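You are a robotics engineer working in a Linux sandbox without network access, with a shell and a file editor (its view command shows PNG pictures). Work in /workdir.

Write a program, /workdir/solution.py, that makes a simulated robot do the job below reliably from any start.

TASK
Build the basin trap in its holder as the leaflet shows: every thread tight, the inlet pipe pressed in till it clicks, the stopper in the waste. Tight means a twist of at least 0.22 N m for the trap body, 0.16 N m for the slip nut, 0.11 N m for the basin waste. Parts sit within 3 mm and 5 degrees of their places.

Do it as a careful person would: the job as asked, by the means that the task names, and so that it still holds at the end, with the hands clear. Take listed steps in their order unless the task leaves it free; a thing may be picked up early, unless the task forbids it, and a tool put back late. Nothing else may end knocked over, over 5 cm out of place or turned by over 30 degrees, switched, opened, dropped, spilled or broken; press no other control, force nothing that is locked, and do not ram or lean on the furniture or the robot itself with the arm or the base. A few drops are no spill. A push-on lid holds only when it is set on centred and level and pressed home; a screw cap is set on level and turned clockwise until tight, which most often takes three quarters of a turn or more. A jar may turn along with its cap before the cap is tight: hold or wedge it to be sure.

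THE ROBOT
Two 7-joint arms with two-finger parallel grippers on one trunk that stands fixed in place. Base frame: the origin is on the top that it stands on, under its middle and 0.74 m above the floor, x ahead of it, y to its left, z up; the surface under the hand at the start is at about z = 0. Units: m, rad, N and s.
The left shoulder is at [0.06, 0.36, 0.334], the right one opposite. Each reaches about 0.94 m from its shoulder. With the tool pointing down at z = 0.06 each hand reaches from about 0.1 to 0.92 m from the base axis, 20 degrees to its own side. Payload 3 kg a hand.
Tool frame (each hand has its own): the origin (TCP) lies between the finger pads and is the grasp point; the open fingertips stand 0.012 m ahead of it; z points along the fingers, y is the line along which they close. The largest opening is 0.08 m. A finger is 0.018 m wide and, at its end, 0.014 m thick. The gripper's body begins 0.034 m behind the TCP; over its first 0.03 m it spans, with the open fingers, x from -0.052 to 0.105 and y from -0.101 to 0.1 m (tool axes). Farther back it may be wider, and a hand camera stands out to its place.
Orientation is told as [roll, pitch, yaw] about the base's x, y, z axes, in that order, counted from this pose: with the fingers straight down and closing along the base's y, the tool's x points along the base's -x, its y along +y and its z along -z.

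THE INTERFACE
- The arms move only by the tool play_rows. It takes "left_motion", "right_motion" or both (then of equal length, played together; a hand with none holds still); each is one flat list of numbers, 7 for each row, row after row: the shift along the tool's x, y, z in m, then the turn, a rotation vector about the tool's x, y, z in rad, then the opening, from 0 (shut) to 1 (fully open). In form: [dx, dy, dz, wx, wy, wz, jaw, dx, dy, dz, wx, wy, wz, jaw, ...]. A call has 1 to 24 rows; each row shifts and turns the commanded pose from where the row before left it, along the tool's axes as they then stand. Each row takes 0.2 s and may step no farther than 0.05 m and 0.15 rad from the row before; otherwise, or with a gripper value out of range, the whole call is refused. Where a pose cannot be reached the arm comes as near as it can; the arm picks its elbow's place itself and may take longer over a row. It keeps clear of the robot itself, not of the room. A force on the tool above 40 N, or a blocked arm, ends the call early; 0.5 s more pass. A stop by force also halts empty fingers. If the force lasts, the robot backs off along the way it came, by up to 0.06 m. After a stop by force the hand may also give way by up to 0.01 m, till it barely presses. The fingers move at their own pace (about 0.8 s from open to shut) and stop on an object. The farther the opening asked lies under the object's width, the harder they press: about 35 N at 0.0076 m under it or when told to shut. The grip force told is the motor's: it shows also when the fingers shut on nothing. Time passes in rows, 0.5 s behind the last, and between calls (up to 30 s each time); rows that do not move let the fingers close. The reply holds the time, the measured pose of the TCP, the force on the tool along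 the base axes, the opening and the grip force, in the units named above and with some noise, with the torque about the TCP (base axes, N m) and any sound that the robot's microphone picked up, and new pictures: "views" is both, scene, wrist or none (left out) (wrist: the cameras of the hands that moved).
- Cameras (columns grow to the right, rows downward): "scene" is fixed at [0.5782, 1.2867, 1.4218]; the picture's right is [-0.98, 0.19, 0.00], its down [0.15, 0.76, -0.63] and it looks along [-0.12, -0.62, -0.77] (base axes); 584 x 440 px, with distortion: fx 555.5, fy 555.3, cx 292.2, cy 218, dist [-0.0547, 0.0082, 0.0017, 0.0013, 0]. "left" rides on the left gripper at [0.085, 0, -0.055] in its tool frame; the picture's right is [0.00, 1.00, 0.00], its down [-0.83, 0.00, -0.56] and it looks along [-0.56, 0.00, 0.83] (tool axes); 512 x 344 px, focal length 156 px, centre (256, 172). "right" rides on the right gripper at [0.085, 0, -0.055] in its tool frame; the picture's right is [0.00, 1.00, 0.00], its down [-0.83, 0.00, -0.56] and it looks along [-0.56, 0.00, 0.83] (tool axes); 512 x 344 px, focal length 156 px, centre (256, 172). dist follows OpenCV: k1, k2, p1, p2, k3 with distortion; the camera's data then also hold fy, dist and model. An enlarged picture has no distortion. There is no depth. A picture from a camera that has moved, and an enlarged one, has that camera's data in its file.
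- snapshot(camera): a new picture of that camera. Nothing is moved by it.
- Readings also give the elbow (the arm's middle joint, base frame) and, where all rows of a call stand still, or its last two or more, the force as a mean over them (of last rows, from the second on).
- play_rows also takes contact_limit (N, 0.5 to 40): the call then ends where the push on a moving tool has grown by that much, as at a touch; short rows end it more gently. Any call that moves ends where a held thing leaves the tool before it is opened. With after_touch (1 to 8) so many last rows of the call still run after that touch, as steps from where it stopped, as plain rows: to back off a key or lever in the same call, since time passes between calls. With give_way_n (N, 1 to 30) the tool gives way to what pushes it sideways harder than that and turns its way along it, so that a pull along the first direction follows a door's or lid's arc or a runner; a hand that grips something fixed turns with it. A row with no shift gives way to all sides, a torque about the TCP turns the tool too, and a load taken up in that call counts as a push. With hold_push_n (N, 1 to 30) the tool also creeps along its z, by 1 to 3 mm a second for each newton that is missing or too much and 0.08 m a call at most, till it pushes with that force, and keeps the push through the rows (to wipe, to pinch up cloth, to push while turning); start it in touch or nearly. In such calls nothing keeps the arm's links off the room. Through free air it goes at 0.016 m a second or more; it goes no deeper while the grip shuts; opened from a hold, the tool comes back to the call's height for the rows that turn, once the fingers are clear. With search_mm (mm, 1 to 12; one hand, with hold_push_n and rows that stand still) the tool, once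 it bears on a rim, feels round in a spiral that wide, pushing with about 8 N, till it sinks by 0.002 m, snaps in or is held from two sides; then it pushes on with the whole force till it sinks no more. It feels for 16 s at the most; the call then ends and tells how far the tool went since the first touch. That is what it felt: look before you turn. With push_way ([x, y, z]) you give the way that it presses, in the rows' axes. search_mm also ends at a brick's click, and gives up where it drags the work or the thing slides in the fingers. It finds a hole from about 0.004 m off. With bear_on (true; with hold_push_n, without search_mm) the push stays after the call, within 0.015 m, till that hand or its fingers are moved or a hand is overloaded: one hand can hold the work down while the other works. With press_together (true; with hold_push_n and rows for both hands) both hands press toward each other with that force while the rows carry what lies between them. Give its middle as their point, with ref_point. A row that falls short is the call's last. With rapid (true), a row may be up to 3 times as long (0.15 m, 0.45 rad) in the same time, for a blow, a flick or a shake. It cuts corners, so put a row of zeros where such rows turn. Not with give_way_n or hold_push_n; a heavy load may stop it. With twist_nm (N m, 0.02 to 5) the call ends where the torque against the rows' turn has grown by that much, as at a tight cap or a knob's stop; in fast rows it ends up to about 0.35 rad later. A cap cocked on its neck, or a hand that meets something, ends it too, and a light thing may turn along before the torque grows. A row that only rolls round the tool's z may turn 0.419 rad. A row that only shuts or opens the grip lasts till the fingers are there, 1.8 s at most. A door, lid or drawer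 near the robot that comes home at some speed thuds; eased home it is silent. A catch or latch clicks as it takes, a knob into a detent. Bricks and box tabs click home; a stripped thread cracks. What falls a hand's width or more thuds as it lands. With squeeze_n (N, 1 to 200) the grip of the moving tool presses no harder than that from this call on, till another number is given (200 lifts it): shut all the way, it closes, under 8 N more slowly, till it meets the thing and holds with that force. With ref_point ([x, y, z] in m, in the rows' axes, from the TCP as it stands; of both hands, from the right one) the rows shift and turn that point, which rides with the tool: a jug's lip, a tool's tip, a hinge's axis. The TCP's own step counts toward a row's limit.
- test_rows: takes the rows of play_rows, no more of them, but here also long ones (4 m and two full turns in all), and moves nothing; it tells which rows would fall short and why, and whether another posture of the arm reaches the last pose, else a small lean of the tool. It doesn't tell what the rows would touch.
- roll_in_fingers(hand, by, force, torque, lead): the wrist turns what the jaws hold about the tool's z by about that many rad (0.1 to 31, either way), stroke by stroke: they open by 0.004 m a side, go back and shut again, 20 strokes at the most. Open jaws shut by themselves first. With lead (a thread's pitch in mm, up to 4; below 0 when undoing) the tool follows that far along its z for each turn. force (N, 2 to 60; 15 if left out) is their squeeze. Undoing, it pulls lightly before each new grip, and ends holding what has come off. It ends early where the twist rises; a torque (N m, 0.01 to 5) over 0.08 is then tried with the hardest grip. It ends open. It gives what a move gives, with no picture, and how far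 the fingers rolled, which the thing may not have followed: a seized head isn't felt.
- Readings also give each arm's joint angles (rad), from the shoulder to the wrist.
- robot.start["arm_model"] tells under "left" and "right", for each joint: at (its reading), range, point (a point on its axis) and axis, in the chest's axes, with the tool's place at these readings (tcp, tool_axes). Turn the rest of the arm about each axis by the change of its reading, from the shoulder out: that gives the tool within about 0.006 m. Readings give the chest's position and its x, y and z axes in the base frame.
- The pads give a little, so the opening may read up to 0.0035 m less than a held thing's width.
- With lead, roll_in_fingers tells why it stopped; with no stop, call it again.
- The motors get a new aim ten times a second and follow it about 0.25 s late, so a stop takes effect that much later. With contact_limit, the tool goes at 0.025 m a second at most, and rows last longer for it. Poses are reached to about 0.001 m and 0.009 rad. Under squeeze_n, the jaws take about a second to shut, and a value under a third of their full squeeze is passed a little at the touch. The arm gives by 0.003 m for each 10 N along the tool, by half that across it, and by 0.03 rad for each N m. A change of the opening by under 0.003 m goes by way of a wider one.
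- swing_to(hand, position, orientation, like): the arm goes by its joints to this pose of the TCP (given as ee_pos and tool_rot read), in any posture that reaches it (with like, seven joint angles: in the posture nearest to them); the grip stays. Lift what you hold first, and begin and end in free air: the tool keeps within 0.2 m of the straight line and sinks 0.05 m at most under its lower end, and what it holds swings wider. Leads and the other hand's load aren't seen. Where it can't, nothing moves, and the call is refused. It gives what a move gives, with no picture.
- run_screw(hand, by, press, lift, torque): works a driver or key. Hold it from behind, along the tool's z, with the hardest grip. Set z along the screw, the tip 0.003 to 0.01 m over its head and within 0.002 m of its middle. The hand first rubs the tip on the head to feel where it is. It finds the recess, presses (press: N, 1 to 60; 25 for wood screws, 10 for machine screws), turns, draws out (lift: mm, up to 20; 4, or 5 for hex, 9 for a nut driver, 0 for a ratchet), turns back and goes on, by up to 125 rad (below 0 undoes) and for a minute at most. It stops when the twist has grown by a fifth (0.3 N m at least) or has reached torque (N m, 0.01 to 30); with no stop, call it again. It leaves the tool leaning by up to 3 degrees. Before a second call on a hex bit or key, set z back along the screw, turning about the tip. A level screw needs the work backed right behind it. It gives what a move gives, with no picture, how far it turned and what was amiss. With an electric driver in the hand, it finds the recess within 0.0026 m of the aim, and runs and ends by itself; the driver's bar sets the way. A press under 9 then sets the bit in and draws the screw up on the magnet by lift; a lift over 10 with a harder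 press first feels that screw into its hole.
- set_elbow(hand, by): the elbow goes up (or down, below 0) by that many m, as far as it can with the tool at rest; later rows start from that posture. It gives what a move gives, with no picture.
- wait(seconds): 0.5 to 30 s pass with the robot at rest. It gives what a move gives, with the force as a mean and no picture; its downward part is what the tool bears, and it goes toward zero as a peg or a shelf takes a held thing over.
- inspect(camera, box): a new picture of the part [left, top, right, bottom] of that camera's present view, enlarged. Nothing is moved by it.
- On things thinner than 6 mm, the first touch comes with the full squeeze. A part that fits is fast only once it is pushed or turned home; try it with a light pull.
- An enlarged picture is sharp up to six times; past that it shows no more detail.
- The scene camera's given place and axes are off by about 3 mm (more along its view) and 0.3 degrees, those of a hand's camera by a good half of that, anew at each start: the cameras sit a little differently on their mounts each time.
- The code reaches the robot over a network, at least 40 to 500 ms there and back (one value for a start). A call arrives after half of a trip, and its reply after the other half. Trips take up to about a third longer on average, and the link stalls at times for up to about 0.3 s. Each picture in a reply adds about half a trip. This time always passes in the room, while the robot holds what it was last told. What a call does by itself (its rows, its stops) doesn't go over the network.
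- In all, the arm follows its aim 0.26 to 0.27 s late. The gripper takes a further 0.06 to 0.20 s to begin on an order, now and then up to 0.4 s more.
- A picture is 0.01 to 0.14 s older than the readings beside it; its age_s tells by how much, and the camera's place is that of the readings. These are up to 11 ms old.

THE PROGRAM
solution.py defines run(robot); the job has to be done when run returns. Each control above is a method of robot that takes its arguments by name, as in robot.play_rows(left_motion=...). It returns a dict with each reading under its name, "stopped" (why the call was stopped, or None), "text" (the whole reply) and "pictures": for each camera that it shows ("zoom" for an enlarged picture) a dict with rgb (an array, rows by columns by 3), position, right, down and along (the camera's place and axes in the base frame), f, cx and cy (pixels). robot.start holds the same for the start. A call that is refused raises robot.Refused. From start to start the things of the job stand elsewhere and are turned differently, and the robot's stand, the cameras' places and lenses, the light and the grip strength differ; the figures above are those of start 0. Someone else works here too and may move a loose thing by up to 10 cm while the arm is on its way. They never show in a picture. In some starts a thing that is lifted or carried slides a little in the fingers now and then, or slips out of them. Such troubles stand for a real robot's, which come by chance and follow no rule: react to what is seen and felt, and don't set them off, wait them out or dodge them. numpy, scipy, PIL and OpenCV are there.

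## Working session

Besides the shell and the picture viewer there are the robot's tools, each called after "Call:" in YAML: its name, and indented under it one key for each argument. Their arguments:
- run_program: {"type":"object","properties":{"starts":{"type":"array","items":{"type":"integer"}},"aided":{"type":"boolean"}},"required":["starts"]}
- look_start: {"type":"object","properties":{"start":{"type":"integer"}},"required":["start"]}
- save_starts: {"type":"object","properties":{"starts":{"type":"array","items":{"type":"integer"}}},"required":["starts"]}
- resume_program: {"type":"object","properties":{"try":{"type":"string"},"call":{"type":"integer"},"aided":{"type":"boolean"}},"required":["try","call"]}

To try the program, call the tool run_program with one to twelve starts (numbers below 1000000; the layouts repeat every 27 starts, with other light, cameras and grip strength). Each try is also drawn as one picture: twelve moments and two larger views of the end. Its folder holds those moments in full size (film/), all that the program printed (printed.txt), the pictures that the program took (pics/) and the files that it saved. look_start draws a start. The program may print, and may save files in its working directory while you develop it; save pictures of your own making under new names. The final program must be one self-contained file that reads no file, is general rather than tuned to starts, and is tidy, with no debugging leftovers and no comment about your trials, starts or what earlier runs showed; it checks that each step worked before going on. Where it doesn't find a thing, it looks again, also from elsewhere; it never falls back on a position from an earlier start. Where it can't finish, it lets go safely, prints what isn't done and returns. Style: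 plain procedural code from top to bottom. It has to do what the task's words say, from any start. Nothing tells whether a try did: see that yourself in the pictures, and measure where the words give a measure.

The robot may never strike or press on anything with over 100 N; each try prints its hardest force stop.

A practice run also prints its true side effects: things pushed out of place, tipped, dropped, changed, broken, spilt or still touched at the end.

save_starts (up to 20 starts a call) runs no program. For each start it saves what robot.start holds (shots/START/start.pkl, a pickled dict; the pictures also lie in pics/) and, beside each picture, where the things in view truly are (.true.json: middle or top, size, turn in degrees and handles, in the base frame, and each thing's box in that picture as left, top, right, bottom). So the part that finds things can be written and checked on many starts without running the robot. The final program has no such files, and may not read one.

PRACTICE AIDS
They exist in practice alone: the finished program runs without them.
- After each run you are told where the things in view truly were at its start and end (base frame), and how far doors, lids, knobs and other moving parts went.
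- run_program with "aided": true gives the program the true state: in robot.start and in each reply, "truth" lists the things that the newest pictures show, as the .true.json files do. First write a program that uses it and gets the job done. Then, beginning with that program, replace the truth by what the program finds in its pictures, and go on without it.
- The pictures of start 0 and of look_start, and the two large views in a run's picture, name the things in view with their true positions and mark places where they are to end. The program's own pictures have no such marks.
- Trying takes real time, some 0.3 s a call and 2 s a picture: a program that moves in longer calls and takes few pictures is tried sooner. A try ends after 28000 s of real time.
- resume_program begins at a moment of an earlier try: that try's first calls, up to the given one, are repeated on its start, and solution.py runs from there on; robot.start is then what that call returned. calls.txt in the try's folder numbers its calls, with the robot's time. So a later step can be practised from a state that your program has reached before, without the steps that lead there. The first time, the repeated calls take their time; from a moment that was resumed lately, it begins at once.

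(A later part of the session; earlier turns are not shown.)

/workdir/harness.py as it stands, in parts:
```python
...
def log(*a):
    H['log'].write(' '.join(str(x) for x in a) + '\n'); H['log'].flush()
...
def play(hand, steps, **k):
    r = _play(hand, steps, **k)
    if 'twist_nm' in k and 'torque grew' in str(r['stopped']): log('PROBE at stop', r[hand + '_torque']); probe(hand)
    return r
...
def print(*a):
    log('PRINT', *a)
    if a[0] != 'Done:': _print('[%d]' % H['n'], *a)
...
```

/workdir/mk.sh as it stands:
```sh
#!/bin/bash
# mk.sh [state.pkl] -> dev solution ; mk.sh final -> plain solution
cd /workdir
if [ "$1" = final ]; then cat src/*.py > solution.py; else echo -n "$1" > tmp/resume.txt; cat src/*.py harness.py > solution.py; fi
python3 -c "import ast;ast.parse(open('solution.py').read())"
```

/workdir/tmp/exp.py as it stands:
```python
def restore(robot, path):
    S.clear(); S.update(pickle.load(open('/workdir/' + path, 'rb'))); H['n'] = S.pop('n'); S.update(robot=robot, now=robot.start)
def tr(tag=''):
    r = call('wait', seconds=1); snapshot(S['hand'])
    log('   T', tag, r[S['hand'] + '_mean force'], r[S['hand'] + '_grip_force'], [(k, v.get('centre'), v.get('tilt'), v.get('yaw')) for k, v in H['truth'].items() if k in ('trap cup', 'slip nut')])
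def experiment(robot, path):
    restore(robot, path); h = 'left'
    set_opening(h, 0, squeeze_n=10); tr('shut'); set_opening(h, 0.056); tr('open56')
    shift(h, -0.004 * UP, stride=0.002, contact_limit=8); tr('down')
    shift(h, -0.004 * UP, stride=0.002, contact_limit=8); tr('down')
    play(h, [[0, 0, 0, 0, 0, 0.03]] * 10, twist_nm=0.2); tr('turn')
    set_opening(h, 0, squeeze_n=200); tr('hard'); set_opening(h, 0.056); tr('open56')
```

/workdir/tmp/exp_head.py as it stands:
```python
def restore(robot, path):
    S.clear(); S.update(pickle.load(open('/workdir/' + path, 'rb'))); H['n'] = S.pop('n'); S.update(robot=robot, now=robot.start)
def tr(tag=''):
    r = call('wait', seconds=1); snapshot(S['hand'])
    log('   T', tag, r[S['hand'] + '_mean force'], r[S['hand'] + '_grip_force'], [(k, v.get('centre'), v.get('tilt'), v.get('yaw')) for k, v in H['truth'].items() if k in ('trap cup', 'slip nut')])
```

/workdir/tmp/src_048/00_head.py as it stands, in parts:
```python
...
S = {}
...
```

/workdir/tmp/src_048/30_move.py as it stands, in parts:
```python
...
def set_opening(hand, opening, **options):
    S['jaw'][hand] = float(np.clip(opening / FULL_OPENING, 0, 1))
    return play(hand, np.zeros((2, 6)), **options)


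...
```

```bash
cd /workdir; python3 - <<'E'
import glob,re,collections,numpy as np
W=collections.defaultdict(list)
for f in glob.glob('/workdir/runs/05[12]*/log.txt'):
    name=None; cur=collections.defaultdict(list)
    for l in open(f):
        if l.startswith('== put_on'): _,_,hand,name=l.strip().split(' ',3)
        elif l.startswith('==') or 'hold_push' in l or 'SLIP' in l or 'STOP' in l: name=None
        elif name:
            m=re.match(r'\d+ t=\S+ (swing_to|play_rows|wait) (\w) .*F=\[(.*)\]',l)
            if m and m[2]==hand[0]: cur[name].append(float(m[3].split(',')[2]))
    for k,v in cur.items(): W[k].append(np.mean(v))
for k,v in W.items(): print(k,len(v),'%.2f +- %.2f'%(np.mean(v),np.std(v)))
E
cat tmp/exp_head.py | sed "s/('trap cup', 'slip nut')/('cup seal',)/" > tmp/exp.py; cat >> tmp/exp.py <<'E'
def experiment(robot, path):
    restore(robot, path); h = 'left'
    tr('start')
    for f in (15, 22, 200):
        set_opening(h, 0.069, squeeze_n=f); tr(f)
        if S['now']['left_opening'] > 0.06: return
    for w in (0.0, 0.02):
        set_opening(h, w); tr(w)
        play(h, [[0, 0, -0.03, 0, 0, 0], [0] * 6, [0, 0, 0.03, 0, 0, 0], [0] * 6] * 2); set_opening(h, 0.08); tr('shake')
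E
./mk.sh runs/053_start0/state_201_secure_cup_seal.pkl; ls runs/053_start0/state_201*
```

```text
trap cup 20 -0.39 +- 0.31
hair catcher 19 -0.12 +- 0.17
cup seal 19 -0.00 +- 0.19
trap body 19 -0.61 +- 0.20
dip pipe 19 -0.28 +- 0.19
neck seal 19 0.06 +- 0.15
slip nut 19 -0.12 +- 0.15
inlet pipe 19 -0.27 +- 0.23
waste washer 19 -0.09 +- 0.15
basin waste 19 -1.60 +- 0.21
waste stopper 19 -0.28 +- 0.19
runs/053_start0/state_201_after_cup_seal.pkl
runs/053_start0/state_201_secure_cup_seal.pkl
```

Call:
resume_program:
  try: "053_start0"
  call: 201
  aided: true

```text
start 0: the program ran to its end; ended at 371 s after 25 calls; force stops 0; side effects: bt ring is still touched; picture: runs/056_start0/film.png
truly, at the start (base frame, m): trap cup middle [0.477, 0.272, 0.026], turned -36.0 degrees; hair catcher middle [0.583, 0.419, 0.026], turned -76.0 degrees; cup seal middle [0.449, 0.478, 0.02], turned -145.0 degrees; dip pipe middle [0.386, 0.016, 0.055], turned 174.0 degrees; neck seal middle [0.388, 0.435, 0.021], turned -145.0 degrees; waste washer middle [0.33, 0.395, 0.02], turned -145.0 degrees; trap body middle [0.677, 0.303, 0.037], turned -110.0 degrees; inlet pipe middle [0.059, 0.113, 0.024], turned 59.0 degrees; basin waste middle [0.064, -0.092, 0.019], turned -30.0 degrees; trap leaflet middle [0.528, -0.077, 0.133], turned -139.0 degrees; seal board middle [0.392, 0.438, 0.009], turned -145.0 degrees
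truly, at the end (base frame, m): trap cup middle [0.346, 0.148, 0.036], turned 45.0 degrees; hair catcher middle [0.346, 0.148, 0.049], turned -138.0 degrees; cup seal middle [0.339, 0.153, 0.108], turned 158.0 degrees; dip pipe middle [0.386, 0.016, 0.055], turned 174.0 degrees; neck seal middle [0.388, 0.435, 0.021], turned -145.0 degrees; waste washer middle [0.33, 0.395, 0.02], turned -145.0 degrees; waste stopper middle [0.162, 0.171, 0.014], turned -67.0 degrees; trap body middle [0.677, 0.303, 0.037], turned -110.0 degrees; slip nut middle [0.242, 0.067, 0.012], turned 93.0 degrees; inlet pipe middle [0.059, 0.113, 0.024], turned 59.0 degrees; basin waste middle [0.064, -0.092, 0.019], turned -30.0 degrees; trap leaflet middle [0.528, -0.077, 0.133], turned -139.0 degrees; seal board middle [0.392, 0.438, 0.009], turned -145.0 degrees
calls 226 time 370.8
```

```bash
cd /workdir; d=$(ls -d runs/056*); grep -vE 'wait|snapshot' $d/log.txt | cut -c1-200
```

```text
   T start [0.07, -0.16, -0.11] 0.1 [('cup seal', [0.342, 0.155, 0.105], 4, 157.0)]
204 t=332.1 play_rows l {'squeeze_n': 15} x2 d=[0. 0. 0.] w=0.00 jaw=0.069 -> [0.3448 0.152  0.1152] op=0.0335 F=[-0.8, 0.1, 0.1]   
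   T 15 [-0.12, 0.05, 0.0] 0.0 [('cup seal', [0.342, 0.155, 0.105], 4, 157.0)]
207 t=335.7 play_rows l {'squeeze_n': 22} x2 d=[0. 0. 0.] w=0.00 jaw=0.069 -> [0.3448 0.152  0.1152] op=0.0335 F=[-0.1, -0.1, -0.8]   
   T 22 [-0.1, 0.06, -0.04] 0.1 [('cup seal', [0.342, 0.155, 0.105], 4, 157.0)]
210 t=339.2 play_rows l {'squeeze_n': 200} x2 d=[0. 0. 0.] w=0.00 jaw=0.069 -> [0.3448 0.152  0.1152] op=0.0335 F=[0.6, 0.4, -0.2]   
   T 200 [0.12, 0.13, -0.29] 0.0 [('cup seal', [0.342, 0.155, 0.105], 4, 157.0)]
213 t=343.4 play_rows l  x2 d=[0. 0. 0.] w=0.00 jaw=0.000 -> [0.3449 0.152  0.1152] op=0.0000 F=[0.4, -0.1, -0.1]   
   T 0.0 [0.07, -0.17, 0.27] 27.1 [('cup seal', [0.329, 0.168, 0.106], 3, 157.0)]
216 t=348.3 play_rows l  x8 d=[0. 0. 0.] w=0.00 jaw=0.000 -> [0.3468 0.1491 0.1146] op=0.0000 F=[0.3, 0.4, -0.8]   
217 t=354.3 play_rows l  x2 d=[0. 0. 0.] w=0.00 jaw=0.080 -> [0.3463 0.1491 0.114 ] op=0.0334 F=[-0.6, -0.5, -0.4]   
   T shake [-0.03, -0.01, -0.02] 0.0 [('cup seal', [0.343, 0.152, 0.106], 3, 158.0)]
220 t=358.1 play_rows l  x2 d=[0. 0. 0.] w=0.00 jaw=0.020 -> [0.3464 0.149  0.114 ] op=0.0198 F=[0.3, 0.3, -0.8]   
   T 0.02 [-0.2, 0.06, -0.15] 0.0 [('cup seal', [0.338, 0.157, 0.105], 3, 158.0)]
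223 t=362.9 play_rows l  x8 d=[0. 0. 0.] w=0.00 jaw=0.020 -> [0.3423 0.1488 0.1166] op=0.0198 F=[-0.2, -0.5, -1.4]   
224 t=369.0 play_rows l  x2 d=[0. 0. 0.] w=0.00 jaw=0.080 -> [0.3426 0.1493 0.1165] op=0.0332 F=[-0.1, 0.7, 0.6]   
   T shake [0.06, 0.08, 0.08] 0.1 [('cup seal', [0.339, 0.153, 0.107], 3, 158.0)]
```

```bash
cd /workdir; ls; ls src tmp | head -100; wc -l src/*.py; cat mk.sh
```

```text
contact.py
dev.py
devlib.py
ex1.py
ex2.py
ex3.py
ex4.py
ex5.py
exhead.py
exp_drop.py
exp_trap.py
harness.py
lg.sh
mk.sh
mock.py
mont.py
pics
rep.sh
runs
shots
solution.py
src
start0
sub.py
tmp
vr.py
vw.py
src:
00_head.py
10_parts.py
20_kin.py
30_move.py
40_see.py
45_fit.py
47_find.py
50_plan.py
60_look.py
70_work.py

tmp:
a.png
a0.png
all.py
alt.py
b.png
before.txt
d1.py
d2.py
d3.py
d4.py
d45.py
d46.py
d47.py
dbg.py
e1.py
e10.py
e11.py
e12.py
e2.py
e3.py
e4.py
e5.py
e6.py
e7.py
e8.py
e9.py
exp.py
exp_head.py
exp_old.py
f1.py
f2.py
f3.py
f4.py
f5.py
f6.py
fall.py
fall2.py
final_040.py
final_048.py
geo.py
geo1.py
geo10.png
geo2.py
geo9.png
h.py
holders.json
holders_all.json
m.png
m.py
m1.txt
m2.txt
o1
o1.txt
o2
o2.txt
ov.py
probe.txt
rect.py
resume.txt
rings.py
rows.pkl
s.py
sil.py
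sil2.py
sil3.py
src_037
src_039
src_042
src_048
src_old
st.py
st2.py
st3.py
state_A.pkl
state_B.pkl
state_C.pkl
state_D.pkl
state_E.pkl
state_a.pkl
state_b.pkl
state_c.pkl
state_d.pkl
state_e.pkl
state_f.pkl
state_g.pkl
state_h.pkl
state_i.pkl
    27 src/00_head.py
    87 src/10_parts.py
   184 src/20_kin.py
   162 src/30_move.py
    98 src/40_see.py
   334 src/45_fit.py
   233 src/47_find.py
   263 src/50_plan.py
   229 src/60_look.py
   460 src/70_work.py
  2077 total
#!/bin/bash
# mk.sh [state.pkl] -> dev solution ; mk.sh final -> plain solution
cd /workdir
if [ "$1" = final ]; then cat src/*.py > solution.py; else echo -n "$1" > tmp/resume.txt; cat src/*.py harness.py > solution.py; fi
python3 -c "import ast;ast.parse(open('solution.py').read())"
```

```bash
cd /workdir; cat src/00_head.py src/10_parts.py src/70_work.py
```

```text
"""Build the basin trap in its holder, part by part in the leaflet's order.

The hand cameras find the parts on the table and measure each one again before it is gripped, in the fingers and on
the trap. Threads are turned to a set twist, and the inlet pipe is pressed till it clicks. Units: m, rad, N.
"""
import cv2
import numpy as np
from scipy.spatial.transform import Rotation as Rot

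HANDS = ('left', 'right')
UP = np.array([0., 0., 1.])
TOOL_DOWN = np.diag([-1., 1., -1.])
FULL_OPENING, FINGERTIP, FINGER_WIDTH = 0.08, 0.012, 0.018
# The turns of the tool about the vertical, and its leans about the closing line, among which plans choose.
YAWS, LEANS = np.radians(np.arange(0, 360, 15)), (0, 0.3, -0.3, 0.6, -0.6, -0.8, 0.85, 1.0, 1.25)

# What the program knows at the moment: the robot, its last readings and the things on the table.
S = {}


class Trouble(Exception):
    """A step went wrong in a way that the step itself cannot mend."""


class Missing(Trouble):
    """A part is not where it was held or put."""

# ---------------------------------------------------------------- the things of the job

def shape(colour, outline, rims):
    """A turned part: its section as (radius, height) in mm, and which corners of it show as sharp circles.

    From the section follow the tilt at which the part tips over, and the tilts at which it can lie on the table.
    """
    outline = np.array(outline, float) / 1000
    hull = outline[cv2.convexHull(np.float32(outline), returnPoints=False)[:, 0]]
    sides = [side for side in np.roll(hull, -1, 0) - hull if side[1] > 0.012]
    return dict(colour=colour, outline=outline, rims=outline[rims], hull=hull, radius=outline[:, 0].max(),
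                height=outline[:, 1].max(), tipping=np.arctan2(outline[1, 0], outline[:, 1].mean()),
                lying=[np.arctan2(rise, out) for out, rise in sides])


def foot_height(name, axes):
    """How high the middle of a part's foot is when the part rests on the table with these axes."""
    radii, heights = PARTS[name]['hull'].T
    return (radii * np.hypot(*axes[:2, 2]) - heights * axes[2, 2]).max()


PARTS = {
    'trap cup': shape('pale', [(0, 0), (22.5, 0), (22.5, 14), (28.95, 14.2), (29.1, 40.3), (24, 40.3), (25, 52),
                               (21, 52), (20.3, 51), (20.3, 14), (0, 14)], [3, 4, 6, 7]),
    'hair catcher': shape('teal', [(0, 0), (19.85, 0), (20, 52), (17.7, 52), (17.5, 2), (0, 2)], [1, 2, 3]),
    'cup seal': shape('black', [(26.2, 0), (28.85, 0), (29.1, 4), (25.75, 4)], [0, 1, 2, 3]),
    'trap body': shape('pale', [(25, 0), (29.55, 0), (29.5, 12), (26, 12), (26, 60), (24, 62), (18.5, 62), (19, 74),
                                (16.7, 74), (16.3, 60), (22, 60)], [1, 7, 8]),
    'dip pipe': shape('pale', [(13.5, 0), (15.75, 0), (16, 90), (19.4, 90), (19.4, 91.85), (16, 92), (16.05, 110),
                               (13.5, 110)], [1, 4, 6, 7]),
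    'neck seal': shape('red', [(17.3, 0), (19.25, 0), (19.55, 6), (16.5, 6)], [0, 1, 2, 3]),
    'slip nut': shape('pale', [(20, 0), (24.7, 0), (24.7, 22.3), (23, 24), (16.65, 24), (16.8, 20.3), (20, 20.3)],
                      [1, 2, 4, 5]),
    'inlet pipe': shape('pale', [(10.4, 0), (12.55, 0), (13, 15), (16, 15), (16, 32), (25.1, 32.5), (25.1, 48),
                                 (22.15, 48), (21.2, 47), (21.2, 35), (10.45, 35)], [1, 5, 6, 7, 10]),
    'waste washer': shape('blue', [(14.6, 0), (20.05, 0), (20.35, 4), (14.1, 4)], [0, 1, 2, 3]),
    'basin waste': shape('chrome', [(17, 0), (20.15, 0), (20.5, 29), (29.25, 29.1), (29.3, 35.9), (28, 37), (18, 37),
                                    (17, 36)], [1, 3, 4, 6]),
    'waste stopper': shape('black', [(0, 0), (16.5, 0), (16.5, 8), (21.15, 8.3), (21.15, 10.6), (20, 12.4), (7, 12.5),
                                     (7, 26.2), (5, 28.5), (0, 28.5)], [3, 5, 8]),
}
SEALS = ('cup seal', 'neck seal', 'waste washer')
SOFT_SEALS, SQUASHED = SEALS[:2], 0.465
# The rim on which a ring may hang: its height and radius, where a finger presses and how far it wipes outward.
RIMS = {'cup seal': (0.062, 0.024, 0.031, 0.007), 'neck seal': (0.1496, 0.0145, 0.014, 0.007),
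        'waste washer': (0.1826, 0.023, 0.027, -0.007)}
# How far from the length of the board the fingers may close on a seal without meeting the rib under it.
ASLANT = {'cup seal': 0.72, 'neck seal': 0.5, 'waste washer': 0.95}
HEX_FOOT = 0.0222
# The outlet of the trap body: its height, and its pipe and its ring as (from, to, radius) along the body's x.
OUTLET_HEIGHT, OUTLET = 0.0373, np.array([(0.026, 0.0442, 0.0157), (0.0442, 0.056, 0.0194)])
HOLDER_PLATE = (0.0602, 0.05, 0.0095)
HOLDER_HEXAGONS, HOLDER_TOP = (0.0237, 0.0342), 0.02245
BOARD, RIB_TOP = (0.11, 0.038, 0.01), 0.018
LEAFLET_WIDTH, LEAFLET_DEPTH, LEAFLET_HEIGHT, LEAFLET_LEAN = 0.42, 0.195, 0.265, 0.125

# The tilt beyond which a part on the trap counts as tipped over.
STEEP = 0.35
TABLE_COLOUR = np.array([52., 73., 97.])
THREAD_PITCH, TURN_TO_TIGHT = 0.0024, np.radians(734)
# Where the second hand holds the inlet pipe, and how far the first can turn the waste above it at a time.
STEADY_HEIGHT, STROKE = 0.155, 1.1


def step(grip, width, squeeze, seat, run=0.0, twist=0.0):
    """A step of the leaflet; lengths are given in mm.

    The part is gripped at a height over its foot, where the fingers read the width.
    Its foot ends at the seat's height; a threaded part is set on higher by its run and turned to the twist (N m).
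    """
    return dict(grip=grip / 1000, width=width / 1000, squeeze=squeeze, seat=seat / 1000, rest=(seat + run) / 1000,
                twist=twist)


STEPS = {
    'trap cup': step(36, 56.5, 30, 10),
    'hair catcher': step(52, 39.1, 20, 23.9),
    'cup seal': step(10.5, 26.6, 10, 50),
    'trap body': step(76, 39, 30, 54, run=4.8, twist=0.31),
    'dip pipe': step(106, 31.5, 25, 39.6),
    'neck seal': step(10.5, 18.2, 10, 131.6),
    'slip nut': step(15, 49.4, 25, 118.1, run=6.3, twist=0.23),
    'inlet pipe': step(40, 49.4, 30, 134.6),
    'waste washer': step(11, 40, 10, 169.5),
    'basin waste': step(36, 57.1, 30, 173, run=5.8, twist=0.2),
    'waste stopper': step(27, 13, 25, 202),
}

# ---------------------------------------------------------------- the steps

def holds(hand):
    """Whether the shut fingers have something between them."""
    return S['jaw'][hand] == 0 and S['now'][hand + '_opening'] > 0.005


def grips_rightly(hand, name):
    return abs(S['now'][hand + '_opening'] - STEPS[name]['width']) < 0.004


def check_grip(hand):
    if not holds(hand):
        raise Missing('the %s slipped from the fingers' % S['held'])
    if S['ready'] and not grips_rightly(hand, S['held']):
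        S['ready'] = False
        raise Trouble('the %s has slid in the fingers' % S['held'])


def take_hold(hand, name, ready=True):
    """Note how a part that has just been gripped sits in the fingers, and whether it can go on the trap like that."""
    (tcp, tool), thing, part = pose(hand), S['things'][name], PARTS[name]
    foot, axes = tool.T @ (thing['foot'] - tcp), tool.T @ thing['axes']
    squared = turned(np.cross(axes[:, 2], unit(axes[:, 2] * [1, 0, 1])))
    foot, axes = squared @ foot, squared @ axes
    if name in SOFT_SEALS:
        axes = np.column_stack([np.cross([0, 1, 0], axes[:, 2]), [0, SQUASHED, 0], axes[:, 2]])
    S['held'], S['hold'], S['ready'] = name, (foot, axes), ready
    S['fallen'].discard(name)
    heights = np.linspace(min(part['height'] / 2, 0.6 * part['radius']), part['height'], 4)
    balls = [(height * UP, part['radius']) for height in heights]
    balls += [(np.array([0.04, 0, OUTLET_HEIGHT]), 0.025)] * (name == 'trap body')
    S['load'][hand] = [[*(foot + axes @ middle), radius] for middle, radius in balls]


def let_go(hand, opening):
    S['held'], S['load'][hand] = None, ()
    set_opening(hand, opening)


def rise_to(hand, height):
    if pose(hand)[0][2] < height:
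        shift(hand, (height - pose(hand)[0][2]) * UP)


def hover(hand):
    """Bring the empty hand above the trap."""
    above = np.append(S['holder'][:2], trap_top() + 0.04)
    if np.linalg.norm((pose(hand)[0] - above)[:2]) > 0.06:
        go_to_start(nearest_plan(plan_column(hand, above, 0, tool_axes(YAWS), FULL_OPENING), 'the trap'))
    rise_to(hand, above[2])


def pick_up(name):
    """Take a part from the table and lift it; look for it anew if it is no longer where it was."""
    for _ in range(7):
        if name not in S['things']:
            search(name, S['last seen'].get(name))
        if name not in S['things']:
            raise Trouble('the %s is nowhere to be seen' % name)
        thing, S['last seen'][name] = S['things'][name], S['things'][name]['foot']
        plan, planned = plan_grasp(name), dict(thing)
        S['hand'] = hand = plan['hand']
        go_to_start(plan)
        set_opening(hand, plan['opening'])
        if not measure_on_table(hand, name):
            del S['things'][name]
            continue
        moved, turn = thing['foot'] - planned['foot'], thing['axes'].T @ planned['axes']
        if turn[2, 2] < 0.8:
            bar(planned['foot'] + plan['offset'], plan['axes'])
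        if (np.linalg.norm(moved) > 0.008 or turn[2, 2] < 0.99 or stands_level(name) != plan['level']
                or name == 'trap body' and plan['level'] and turn[0, 0] < 0.8):
            continue
        place, above = thing['foot'] + plan['offset'], pose(hand)[0] + moved
        if approach(hand, place, plan['axes'], plan['way']) or np.linalg.norm(pose(hand)[0] - place) < 0.003:
            set_opening(hand, 0, squeeze_n=STEPS[name]['squeeze'])
            if holds(hand) and (plan['aside'] or grips_rightly(hand, name)):
                take_hold(hand, name, not plan['aside'])
                glide(hand, above + 0.01 * UP)
                return check_grip(hand)
            set_opening(hand, plan['opening'])
        bar(place, plan['axes'])
        S['fallen'].add(name)
        glide(hand, above)
    raise Trouble('the %s cannot be gripped' % name)


def set_down(hand):
    """Set the held part on a free spot of the table, and draw the open hand up."""
    name, S['ready'] = S['held'], False
    S['fallen'].add(name)
    line_up(hand, True)
    plan = plan_set_down(hand)
    go_to_start(plan)
    check_grip(hand)
    above = pose(hand)[0]
    line_up(hand, True)
    place = plan['foot'] + (0 if plan['gap'] else 0.004) * UP - plan['axes'] @ S['hold'][0]
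    if not approach(hand, place, plan['axes']) and pose(hand)[0][2] > place[2] + 0.015:
        bar(place, plan['axes'])
        glide(hand, above)
        raise Trouble('the %s is stopped above the table' % name)
    if not plan['gap']:
        push_down(hand, 2)
    thing = held_pose(hand)
    if plan['tilt'] < PARTS[name]['tipping']:
        thing.update(foot=thing['foot'] * [1, 1, 0], axes=turned(bearing(thing['axes'][:, 0]) * UP))
    let_go(hand, plan['opening'])
    rise_to(hand, above[2])


def line_up(hand, free, also=()):
    """Look at the held part and the other points given; gives the nearest tool axes that set it on, and the view."""
    name, thing = S['held'], held_pose(hand)
    view = close_up(hand, np.vstack([cage(name, thing['foot'], thing['axes'], 0.006 if len(also) else 0.02), *also]))
    measure_hold(hand, view)
    choices = placing_axes(name, S['hold'], free)
    return choices[np.argmax(choices[:, :, 1] @ pose(hand)[1][:, 1])], view


def bring_over_trap(hand, name):
    """Carry the held part over the trap and line it up; gives the middle of the trap's top and the tool's axes."""
    if name in ('trap cup', 'trap body'):
        line_up(hand, False)
    free = False
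    plans = plan_over_trap(hand, name, S['hold'][0], placing_axes(name, S['hold']))
    if not plans and name == 'trap body':
        plans, free = plan_over_trap(hand, name, S['hold'][0], placing_axes(name, S['hold'], free=True)), True
    go_to_start(nearest_plan(plans, 'the trap'))
    for attempt in range(4):
        check_grip(hand)
        axes, view = line_up(hand, free, np.append(S['holder'][:2], trap_top()) + 0.03 * heading(YAWS))
        mouth, seen = measure_mouth(hand, view)
        turn = Rot.from_matrix(axes @ pose(hand)[1].T).magnitude()
        if turn < 0.06 and held_pose(hand)['foot'][2] > trap_top() + 0.012 and (seen or attempt > 1):
            break
        glide(hand, mouth + 0.025 * UP - axes @ (S['hold'][0] + [0 if seen else 0.025, 0, 0]), axes)
    return mouth, axes


def insert(hand, name):
    """Set the held part down on the trap, feeling round for the way in if it catches."""
    mouth, axes = bring_over_trap(hand, name)
    place, rest, searches = mouth + 0.002 * UP - axes @ S['hold'][0], STEPS[name]['rest'], 0
    if approach(hand, place, axes):
        settle(hand, place, 0.0007)
    for _ in range(10):
        check_grip(hand)
        height = held_pose(hand)['foot'][2]
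        if height > rest + 0.005:
            shift(hand, (rest + 0.003 - height) * UP, stride=0.005, contact_limit=5)
        push_down(hand, 10 if name == 'inlet pipe' and height < rest + 0.006 else 4)
        reached = held_pose(hand)['foot'][2]
        if reached < rest + (0.004 if not STEPS[name]['twist'] else 0.0028 if searches else 0.0018):
            return check_grip(hand)
        if height - reached < 0.001:
            if searches == 2:
                break
            push_down(hand, 8, search_mm=3)
            searches += 1
    raise Trouble('the %s does not go in' % name)


def drop_ring(hand, name):
    """Let the held ring go just above the trap, as well centred as the arm can."""
    mouth, axes = bring_over_trap(hand, name)
    place = mouth - axes @ S['hold'][0]
    place[2] = max(place[2], mouth[2] + finger_depth(axes)) + 0.0012
    if not approach(hand, place, axes, touch=4):
        if pose(hand)[0][2] > place[2] + 0.005:
            raise Trouble('the %s is stopped above the trap' % name)
        place[2] = max(place[2], pose(hand)[0][2] + 0.0015)
    settle(hand, place, 0.0004)
    check_grip(hand)
    let_go(hand, 2 * PARTS[name]['radius'] + 0.004)
    set_opening(hand, wide_opening(name))
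    S['things'][name].update(foot=np.append(mouth[:2], STEPS[name]['seat']), axes=np.eye(3))


def seat_ring(hand, name):
    """See that a ring is down; one that hangs on the rim is pressed level and wiped off it with shut fingers.

    A steep one would slide off under the press, so it is first stroked level from its low side.
    """
    height, _, press_at, wipe = RIMS[name]
    rim = np.append(S['things'][name]['foot'][:2], height)
    for attempt in range(5):
        hover(hand)
        glide(hand, np.append(rim[:2], trap_top() + 0.04), tool_axes(tool_angles(pose(hand)[1])[2]))
        hanging = ring_high_side(hand, name, rim, 0.08 - 0.03 * attempt)
        if hanging is None:
            return
        side, tilt = hanging
        place = rim + press_at * side + (FINGERTIP + 0.009) * UP
        axes, skip = tool_axes(bearing(side) + np.array([0, np.pi])), S['built'] + ['holder', 'outlet']
        plan = nearest_plan(plan_column(hand, place, trap_top() + 0.04 - place[2], axes, 0, skip), 'the rim')
        set_opening(hand, 0, squeeze_n=10)
        go_to_start(plan)
        if tilt > 0.5 and name in SOFT_SEALS:
            stroke = (press_at + 0.02) * side
            shift(hand, -stroke)
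            shift(hand, (trap_top() + FINGERTIP + 0.007 - pose(hand)[0][2]) * UP, contact_limit=3)
            shift(hand, stroke, stride=0.004, contact_limit=5)
        approach(hand, place, plan['axes'], touch=3)
        push_down(hand, 2)
        play(hand, [[*(plan['axes'].T @ side * wipe / 10), 0, 0, 0]] * 10, hold_push_n=2)
        hover(hand)
        set_opening(hand, 0.06)
    raise Trouble('the %s hangs on the rim' % name)


def look_at_trap(hand, name):
    """Draw the open hand up and tell how far above its seat a part stands."""
    hover(hand)
    height = measure_on_trap(hand, name)
    if height is None:
        shift(hand, 0 * UP, np.copysign(0.9, wrist_turn(hand)) * UP)
        height = measure_on_trap(hand, name)
    if height is None:
        raise Missing('the %s is not on the trap' % name)
    return height


def reach_round(hand, name, plan=None):
    """Bring the open fingers down round a part that stands on the trap."""
    thing, grip = S['things'][name], STEPS[name]['grip']
    if plan is None:
        plan = nearest_plan(plan_over_trap(hand, name, grip * UP, tool_axes(YAWS)), 'the trap')
        make_room(hand, plan['track'])
    travel(hand, inverse(hand, np.append(thing['foot'][:2], trap_top() + 0.04), plan['axes'], plan['track'][0])[0][0])
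    set_opening(hand, wide_opening(name))
    look_at_trap(hand, name)
    if not approach(hand, thing['foot'] + grip * thing['axes'][:, 2], plan['axes']):
        raise Trouble('the fingers do not get round the ' + name)


def take_off(hand, name):
    """Grip the part that the fingers are round; if a light pull lifts it off the trap, it is held as if picked up."""
    thing = S['things'][name]
    set_opening(hand, 0, squeeze_n=STEPS[name]['squeeze'])
    if holds(hand) and not shift(hand, 0.008 * UP, stride=0.002, contact_limit=2)['stopped']:
        thing['foot'] = pose(hand)[0] - STEPS[name]['grip'] * thing['axes'][:, 2]
        S['built'].remove(name)
        take_hold(hand, name)


def lift_tipped(hand, name):
    """Grip a part that has tipped over on the trap across its axis, above all that is built, to set it aside."""
    thing, part = S['things'][name], PARTS[name]
    axis, floor = thing['axes'][:, 2], trap_top(name) + FINGERTIP + 0.001
    place = thing['foot'] + axis * (STEPS[name]['grip'] - 0.004 if axis[2] > 0.7 else part['height'] / 2)
    place[2] = max(place[2], floor, top_of(name) - 0.03)
    yaws = bearing(axis) + (YAWS if axis[2] < -0.99 else np.array([0, np.pi]))
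    plan = nearest_plan([plan for one in HANDS for plan in plan_column(
        one, place, top_of(name) + 0.04 - place[2], tool_axes(yaws), FULL_OPENING, S['built'] + ['holder', 'outlet'])],
        'the ' + name)
    S['hand'] = hand = plan['hand']
    go_to_start(plan)
    set_opening(hand, FULL_OPENING)
    if not approach(hand, place, plan['axes'], touch=3) and pose(hand)[0][2] > place[2] + 0.01:
        raise Trouble('the fingers do not get round the ' + name)
    set_opening(hand, 0, squeeze_n=STEPS[name]['squeeze'])
    if not holds(hand):
        raise Missing('the %s is not on the trap' % name)
    S['built'].remove(name)
    take_hold(hand, name, False)
    shift(hand, (trap_top() + 0.02 + foot_height(name, thing['axes']) - thing['foot'][2]) * UP, stride=0.005)


def roll(hand, angle, twist):
    """Turn what the fingers are round, following its thread; gives how far they rolled and what stopped them."""
    reply = call('roll_in_fingers', hand=hand, by=angle, force=25, torque=twist,
                 lead=float(np.sign(angle)) * THREAD_PITCH * 1000)
    S['jaw'][hand] = min(reply[hand + '_opening'] / FULL_OPENING, 1)
    return reply.get('fingers rolled', 0), reply['stopped']


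def screw_in(hand, name):
    """Turn a part that stands on its thread till it is tight; one that binds early is taken off to be set on anew."""
    step, rolled, tight = STEPS[name], 0, False
    if not S['held']:
        reach_round(hand, name)
    S['held'], S['load'][hand] = None, ()
    axis, run = pose(hand)[0][:2], 2 * np.pi * (step['rest'] - step['seat']) / THREAD_PITCH
    while not tight and rolled < (run + 1 if name == 'basin waste' else 2 * run):
        angle, stopped = roll(hand, run / 2 if rolled else 1.5, step['twist'])
        rolled, tight = rolled + max(angle, 1), 'torque asked' in str(stopped)
        if stopped and not tight:
            raise Trouble('the %s cannot be turned on: %s' % (name, stopped))
        if abs(joints(hand)[2]) > 0.5:
            call('set_elbow', hand=hand, by=0.2)
        yaw = tool_angles(pose(hand)[1])[2] + (0 if tight else wrist_turn(hand))
        glide(hand, np.append(axis, pose(hand)[0][2]), tool_axes(yaw))
    set_opening(hand, wide_opening(name))
    if not tight and name == 'basin waste':
        rise_to(hand, trap_top() + 0.04)
        hand, tight = tighten_waste(), True
    if not tight:
        raise Trouble('the %s does not come tight' % name)
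    if look_at_trap(hand, name) > (0.0045 if rolled > 0.7 * run and name != 'basin waste' else 0.003):
        reach_round(hand, name)
        roll(hand, -rolled - 3, 1.0)
        take_off(hand, name)
        raise Trouble('the %s does not run down its thread' % name)


def tighten_waste():
    """The inlet pipe would turn along, so one hand holds it from the side while the other tightens the waste."""
    plan = plan_steadying()
    side, hand, helper = plan['side'], plan['turn']['hand'], plan['side']['hand']
    S['hand'], step = hand, STEPS['basin waste']
    go_to_start(side)
    set_opening(helper, side['opening'])
    back, inward = pose(helper)[0], side['axes'][:, 2]
    try:
        if not approach(helper, forward(helper, side['track'][0])[0][0], side['axes'], -inward):
            raise Trouble('the %s hand does not get round the inlet pipe' % helper)
        set_opening(helper, 0, squeeze_n=30)
        if abs(S['now'][helper + '_opening'] - STEPS['dip pipe']['width']) > 0.004:
            raise Trouble('the %s hand has not got the inlet pipe' % helper)
        reach_round(hand, 'basin waste', plan['turn'])
        for back_stroke in [STROKE / 2] + [STROKE] * 17:
            shift(hand, 0 * UP, back_stroke * UP)
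            set_opening(hand, 0, squeeze_n=step['squeeze'])
            stopped = play(hand, [[0, 0, 0, 0, 0, STROKE / 22]] * 22, twist_nm=step['twist'])['stopped']
            set_opening(hand, step['width'] + 0.012)
            if stopped:
                break
    finally:
        set_opening(hand, FULL_OPENING)
        rise_to(hand, trap_top() + 0.04)
        set_opening(helper, side['opening'])
        glide(helper, back)
    if 'torque grew' not in str(stopped):
        raise Trouble('the basin waste does not come tight')
    return hand


def put_on(hand, name):
    """Bring the held part to the trap; the inlet pipe is pressed till it clicks, a threaded part stays in the hand."""
    S['sounds'] = ''
    (drop_ring if name in SEALS else insert)(hand, name)
    for force in (10, 16, 22):
        if name == 'inlet pipe' and 'snap' not in S['sounds']:
            push_down(hand, force, rows=10)
    if S['held']:
        held_pose(hand)
        if not STEPS[name]['twist'] or pose(hand)[1][2, 2] > -0.999:
            let_go(hand, wide_opening(name))
    S['built'].append(name)


def secure(hand, name):
    """Check a part that is on the trap and do what it still needs; one that is not down is taken off again."""
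    step = STEPS[name]
    if name in SEALS:
        return seat_ring(hand, name)
    if not S['held']:
        home = look_at_trap(hand, name) < step['rest'] - step['seat'] + 0.003
        if name == 'inlet pipe':
            home = 'snap' in S['sounds']
        if tipped(name):
            lift_tipped(hand, name)
            raise Trouble('the %s has tipped over on the trap' % name)
        if not home or step['twist'] and name in S['fallen']:
            reach_round(hand, name)
            take_off(hand, name)
            raise Trouble('the %s is not home' % name)
    if step['twist']:
        screw_in(hand, name)


def back_off(name, missing):
    """After a mishap, draw the hand up with what it still holds, and note where the part may be.

    One that was lost over the trap, or last seen there and nowhere since, is looked for on the trap.
    """
    hand, socket = S['hand'], np.append(S['holder'][:2], 0)
    slipped = S['held'] and (missing or not holds(hand))
    if slipped:
        S['held'], S['last seen'][name] = None, held_pose(hand)['foot'] * [1, 1, 0]
    over_trap = name in S['last seen'] and np.linalg.norm(S['last seen'][name] - socket) < 0.02
    if over_trap and (slipped or name not in S['things']):
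        S['things'][name], missing = dict(foot=socket + STEPS[name]['rest'] * UP, axes=np.eye(3)), False
        S['built'].append(name)
        S['fallen'].add(name)
    if not S['held']:
        let_go(hand, max(wide_opening(name), S['now'][hand + '_opening']))
    if np.linalg.norm((pose(hand)[0] - socket)[:2]) < 0.06:
        rise_to(hand, trap_top() + (0.03 + STEPS[name]['grip'] if S['held'] else 0.04))
    if missing and name in S['built']:
        S['built'].remove(name)
        S['last seen'][name] = socket
    if not S['held'] and name not in S['built']:
        S['things'].pop(name, None)
        S['fallen'].add(name)


def build_in(name):
    """Do one step of the leaflet, going on from wherever a mishap leaves it."""
    S['barred'] = []
    for _ in range(12):
        try:
            if name not in S['built']:
                if not S['held']:
                    pick_up(name)
                if not S['ready']:
                    set_down(S['hand'])
                    continue
                put_on(S['hand'], name)
            secure(S['hand'], name)
            S['things'][name]['foot'][2] = STEPS[name]['seat']
            return
        except Trouble as trouble:
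            print('Trying again:', trouble)
            back_off(name, isinstance(trouble, Missing))
    raise Trouble('the %s could not be built in' % name)


def give_up(hand):
    """Let go of a part that is still held: on a free spot, or failing that on whatever lies under it."""
    try:
        set_down(hand)
    except (Trouble, S['robot'].Refused) as trouble:
        print('Letting go where the hand is:', trouble)
        if holds(hand):
            S['held'], height = None, held_pose(hand)['foot'][2]
            shift(hand, -height * UP, contact_limit=4)
        let_go(hand, FULL_OPENING)


def begin(robot):
    S.clear()
    S.update(robot=robot, now=robot.start, sounds='', random=np.random.default_rng(0), hand='right', held=None,
             arm={hand: load_arm(robot.start, hand) for hand in HANDS}, jaw=dict.fromkeys(HANDS, 1.0),
             load=dict.fromkeys(HANDS, ()), lens={}, balance={}, socket={}, solids={}, things={}, built=[],
             fallen=set(), barred=[], ready=False, holder=None, board=None, table=None)
    S['mount error'], S['last seen'] = dict.fromkeys(HANDS, np.zeros(6)), {}
    for hand in HANDS:
        view, (tcp, axes) = view_of(hand, robot.start['pictures'][hand]), pose(hand)
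        S['lens'][hand] = dict(view, place=axes.T @ (view['place'] - tcp), axes=axes.T @ view['axes'])


def run(robot):
    begin(robot)
    to_do = list(STEPS)
    try:
        survey()
        for hand in HANDS:
            calibrate(hand)
        while to_do:
            build_in(to_do[0])
            print('Done:', to_do.pop(0))
    except Exception as trouble:
        print('Stopped: %s. Not done: %s.' % (trouble, ', '.join(to_do)))
        if S['held']:
            give_up(S['hand'])
    rise_to(S['hand'], pose(S['hand'])[0][2] + 0.06)
```

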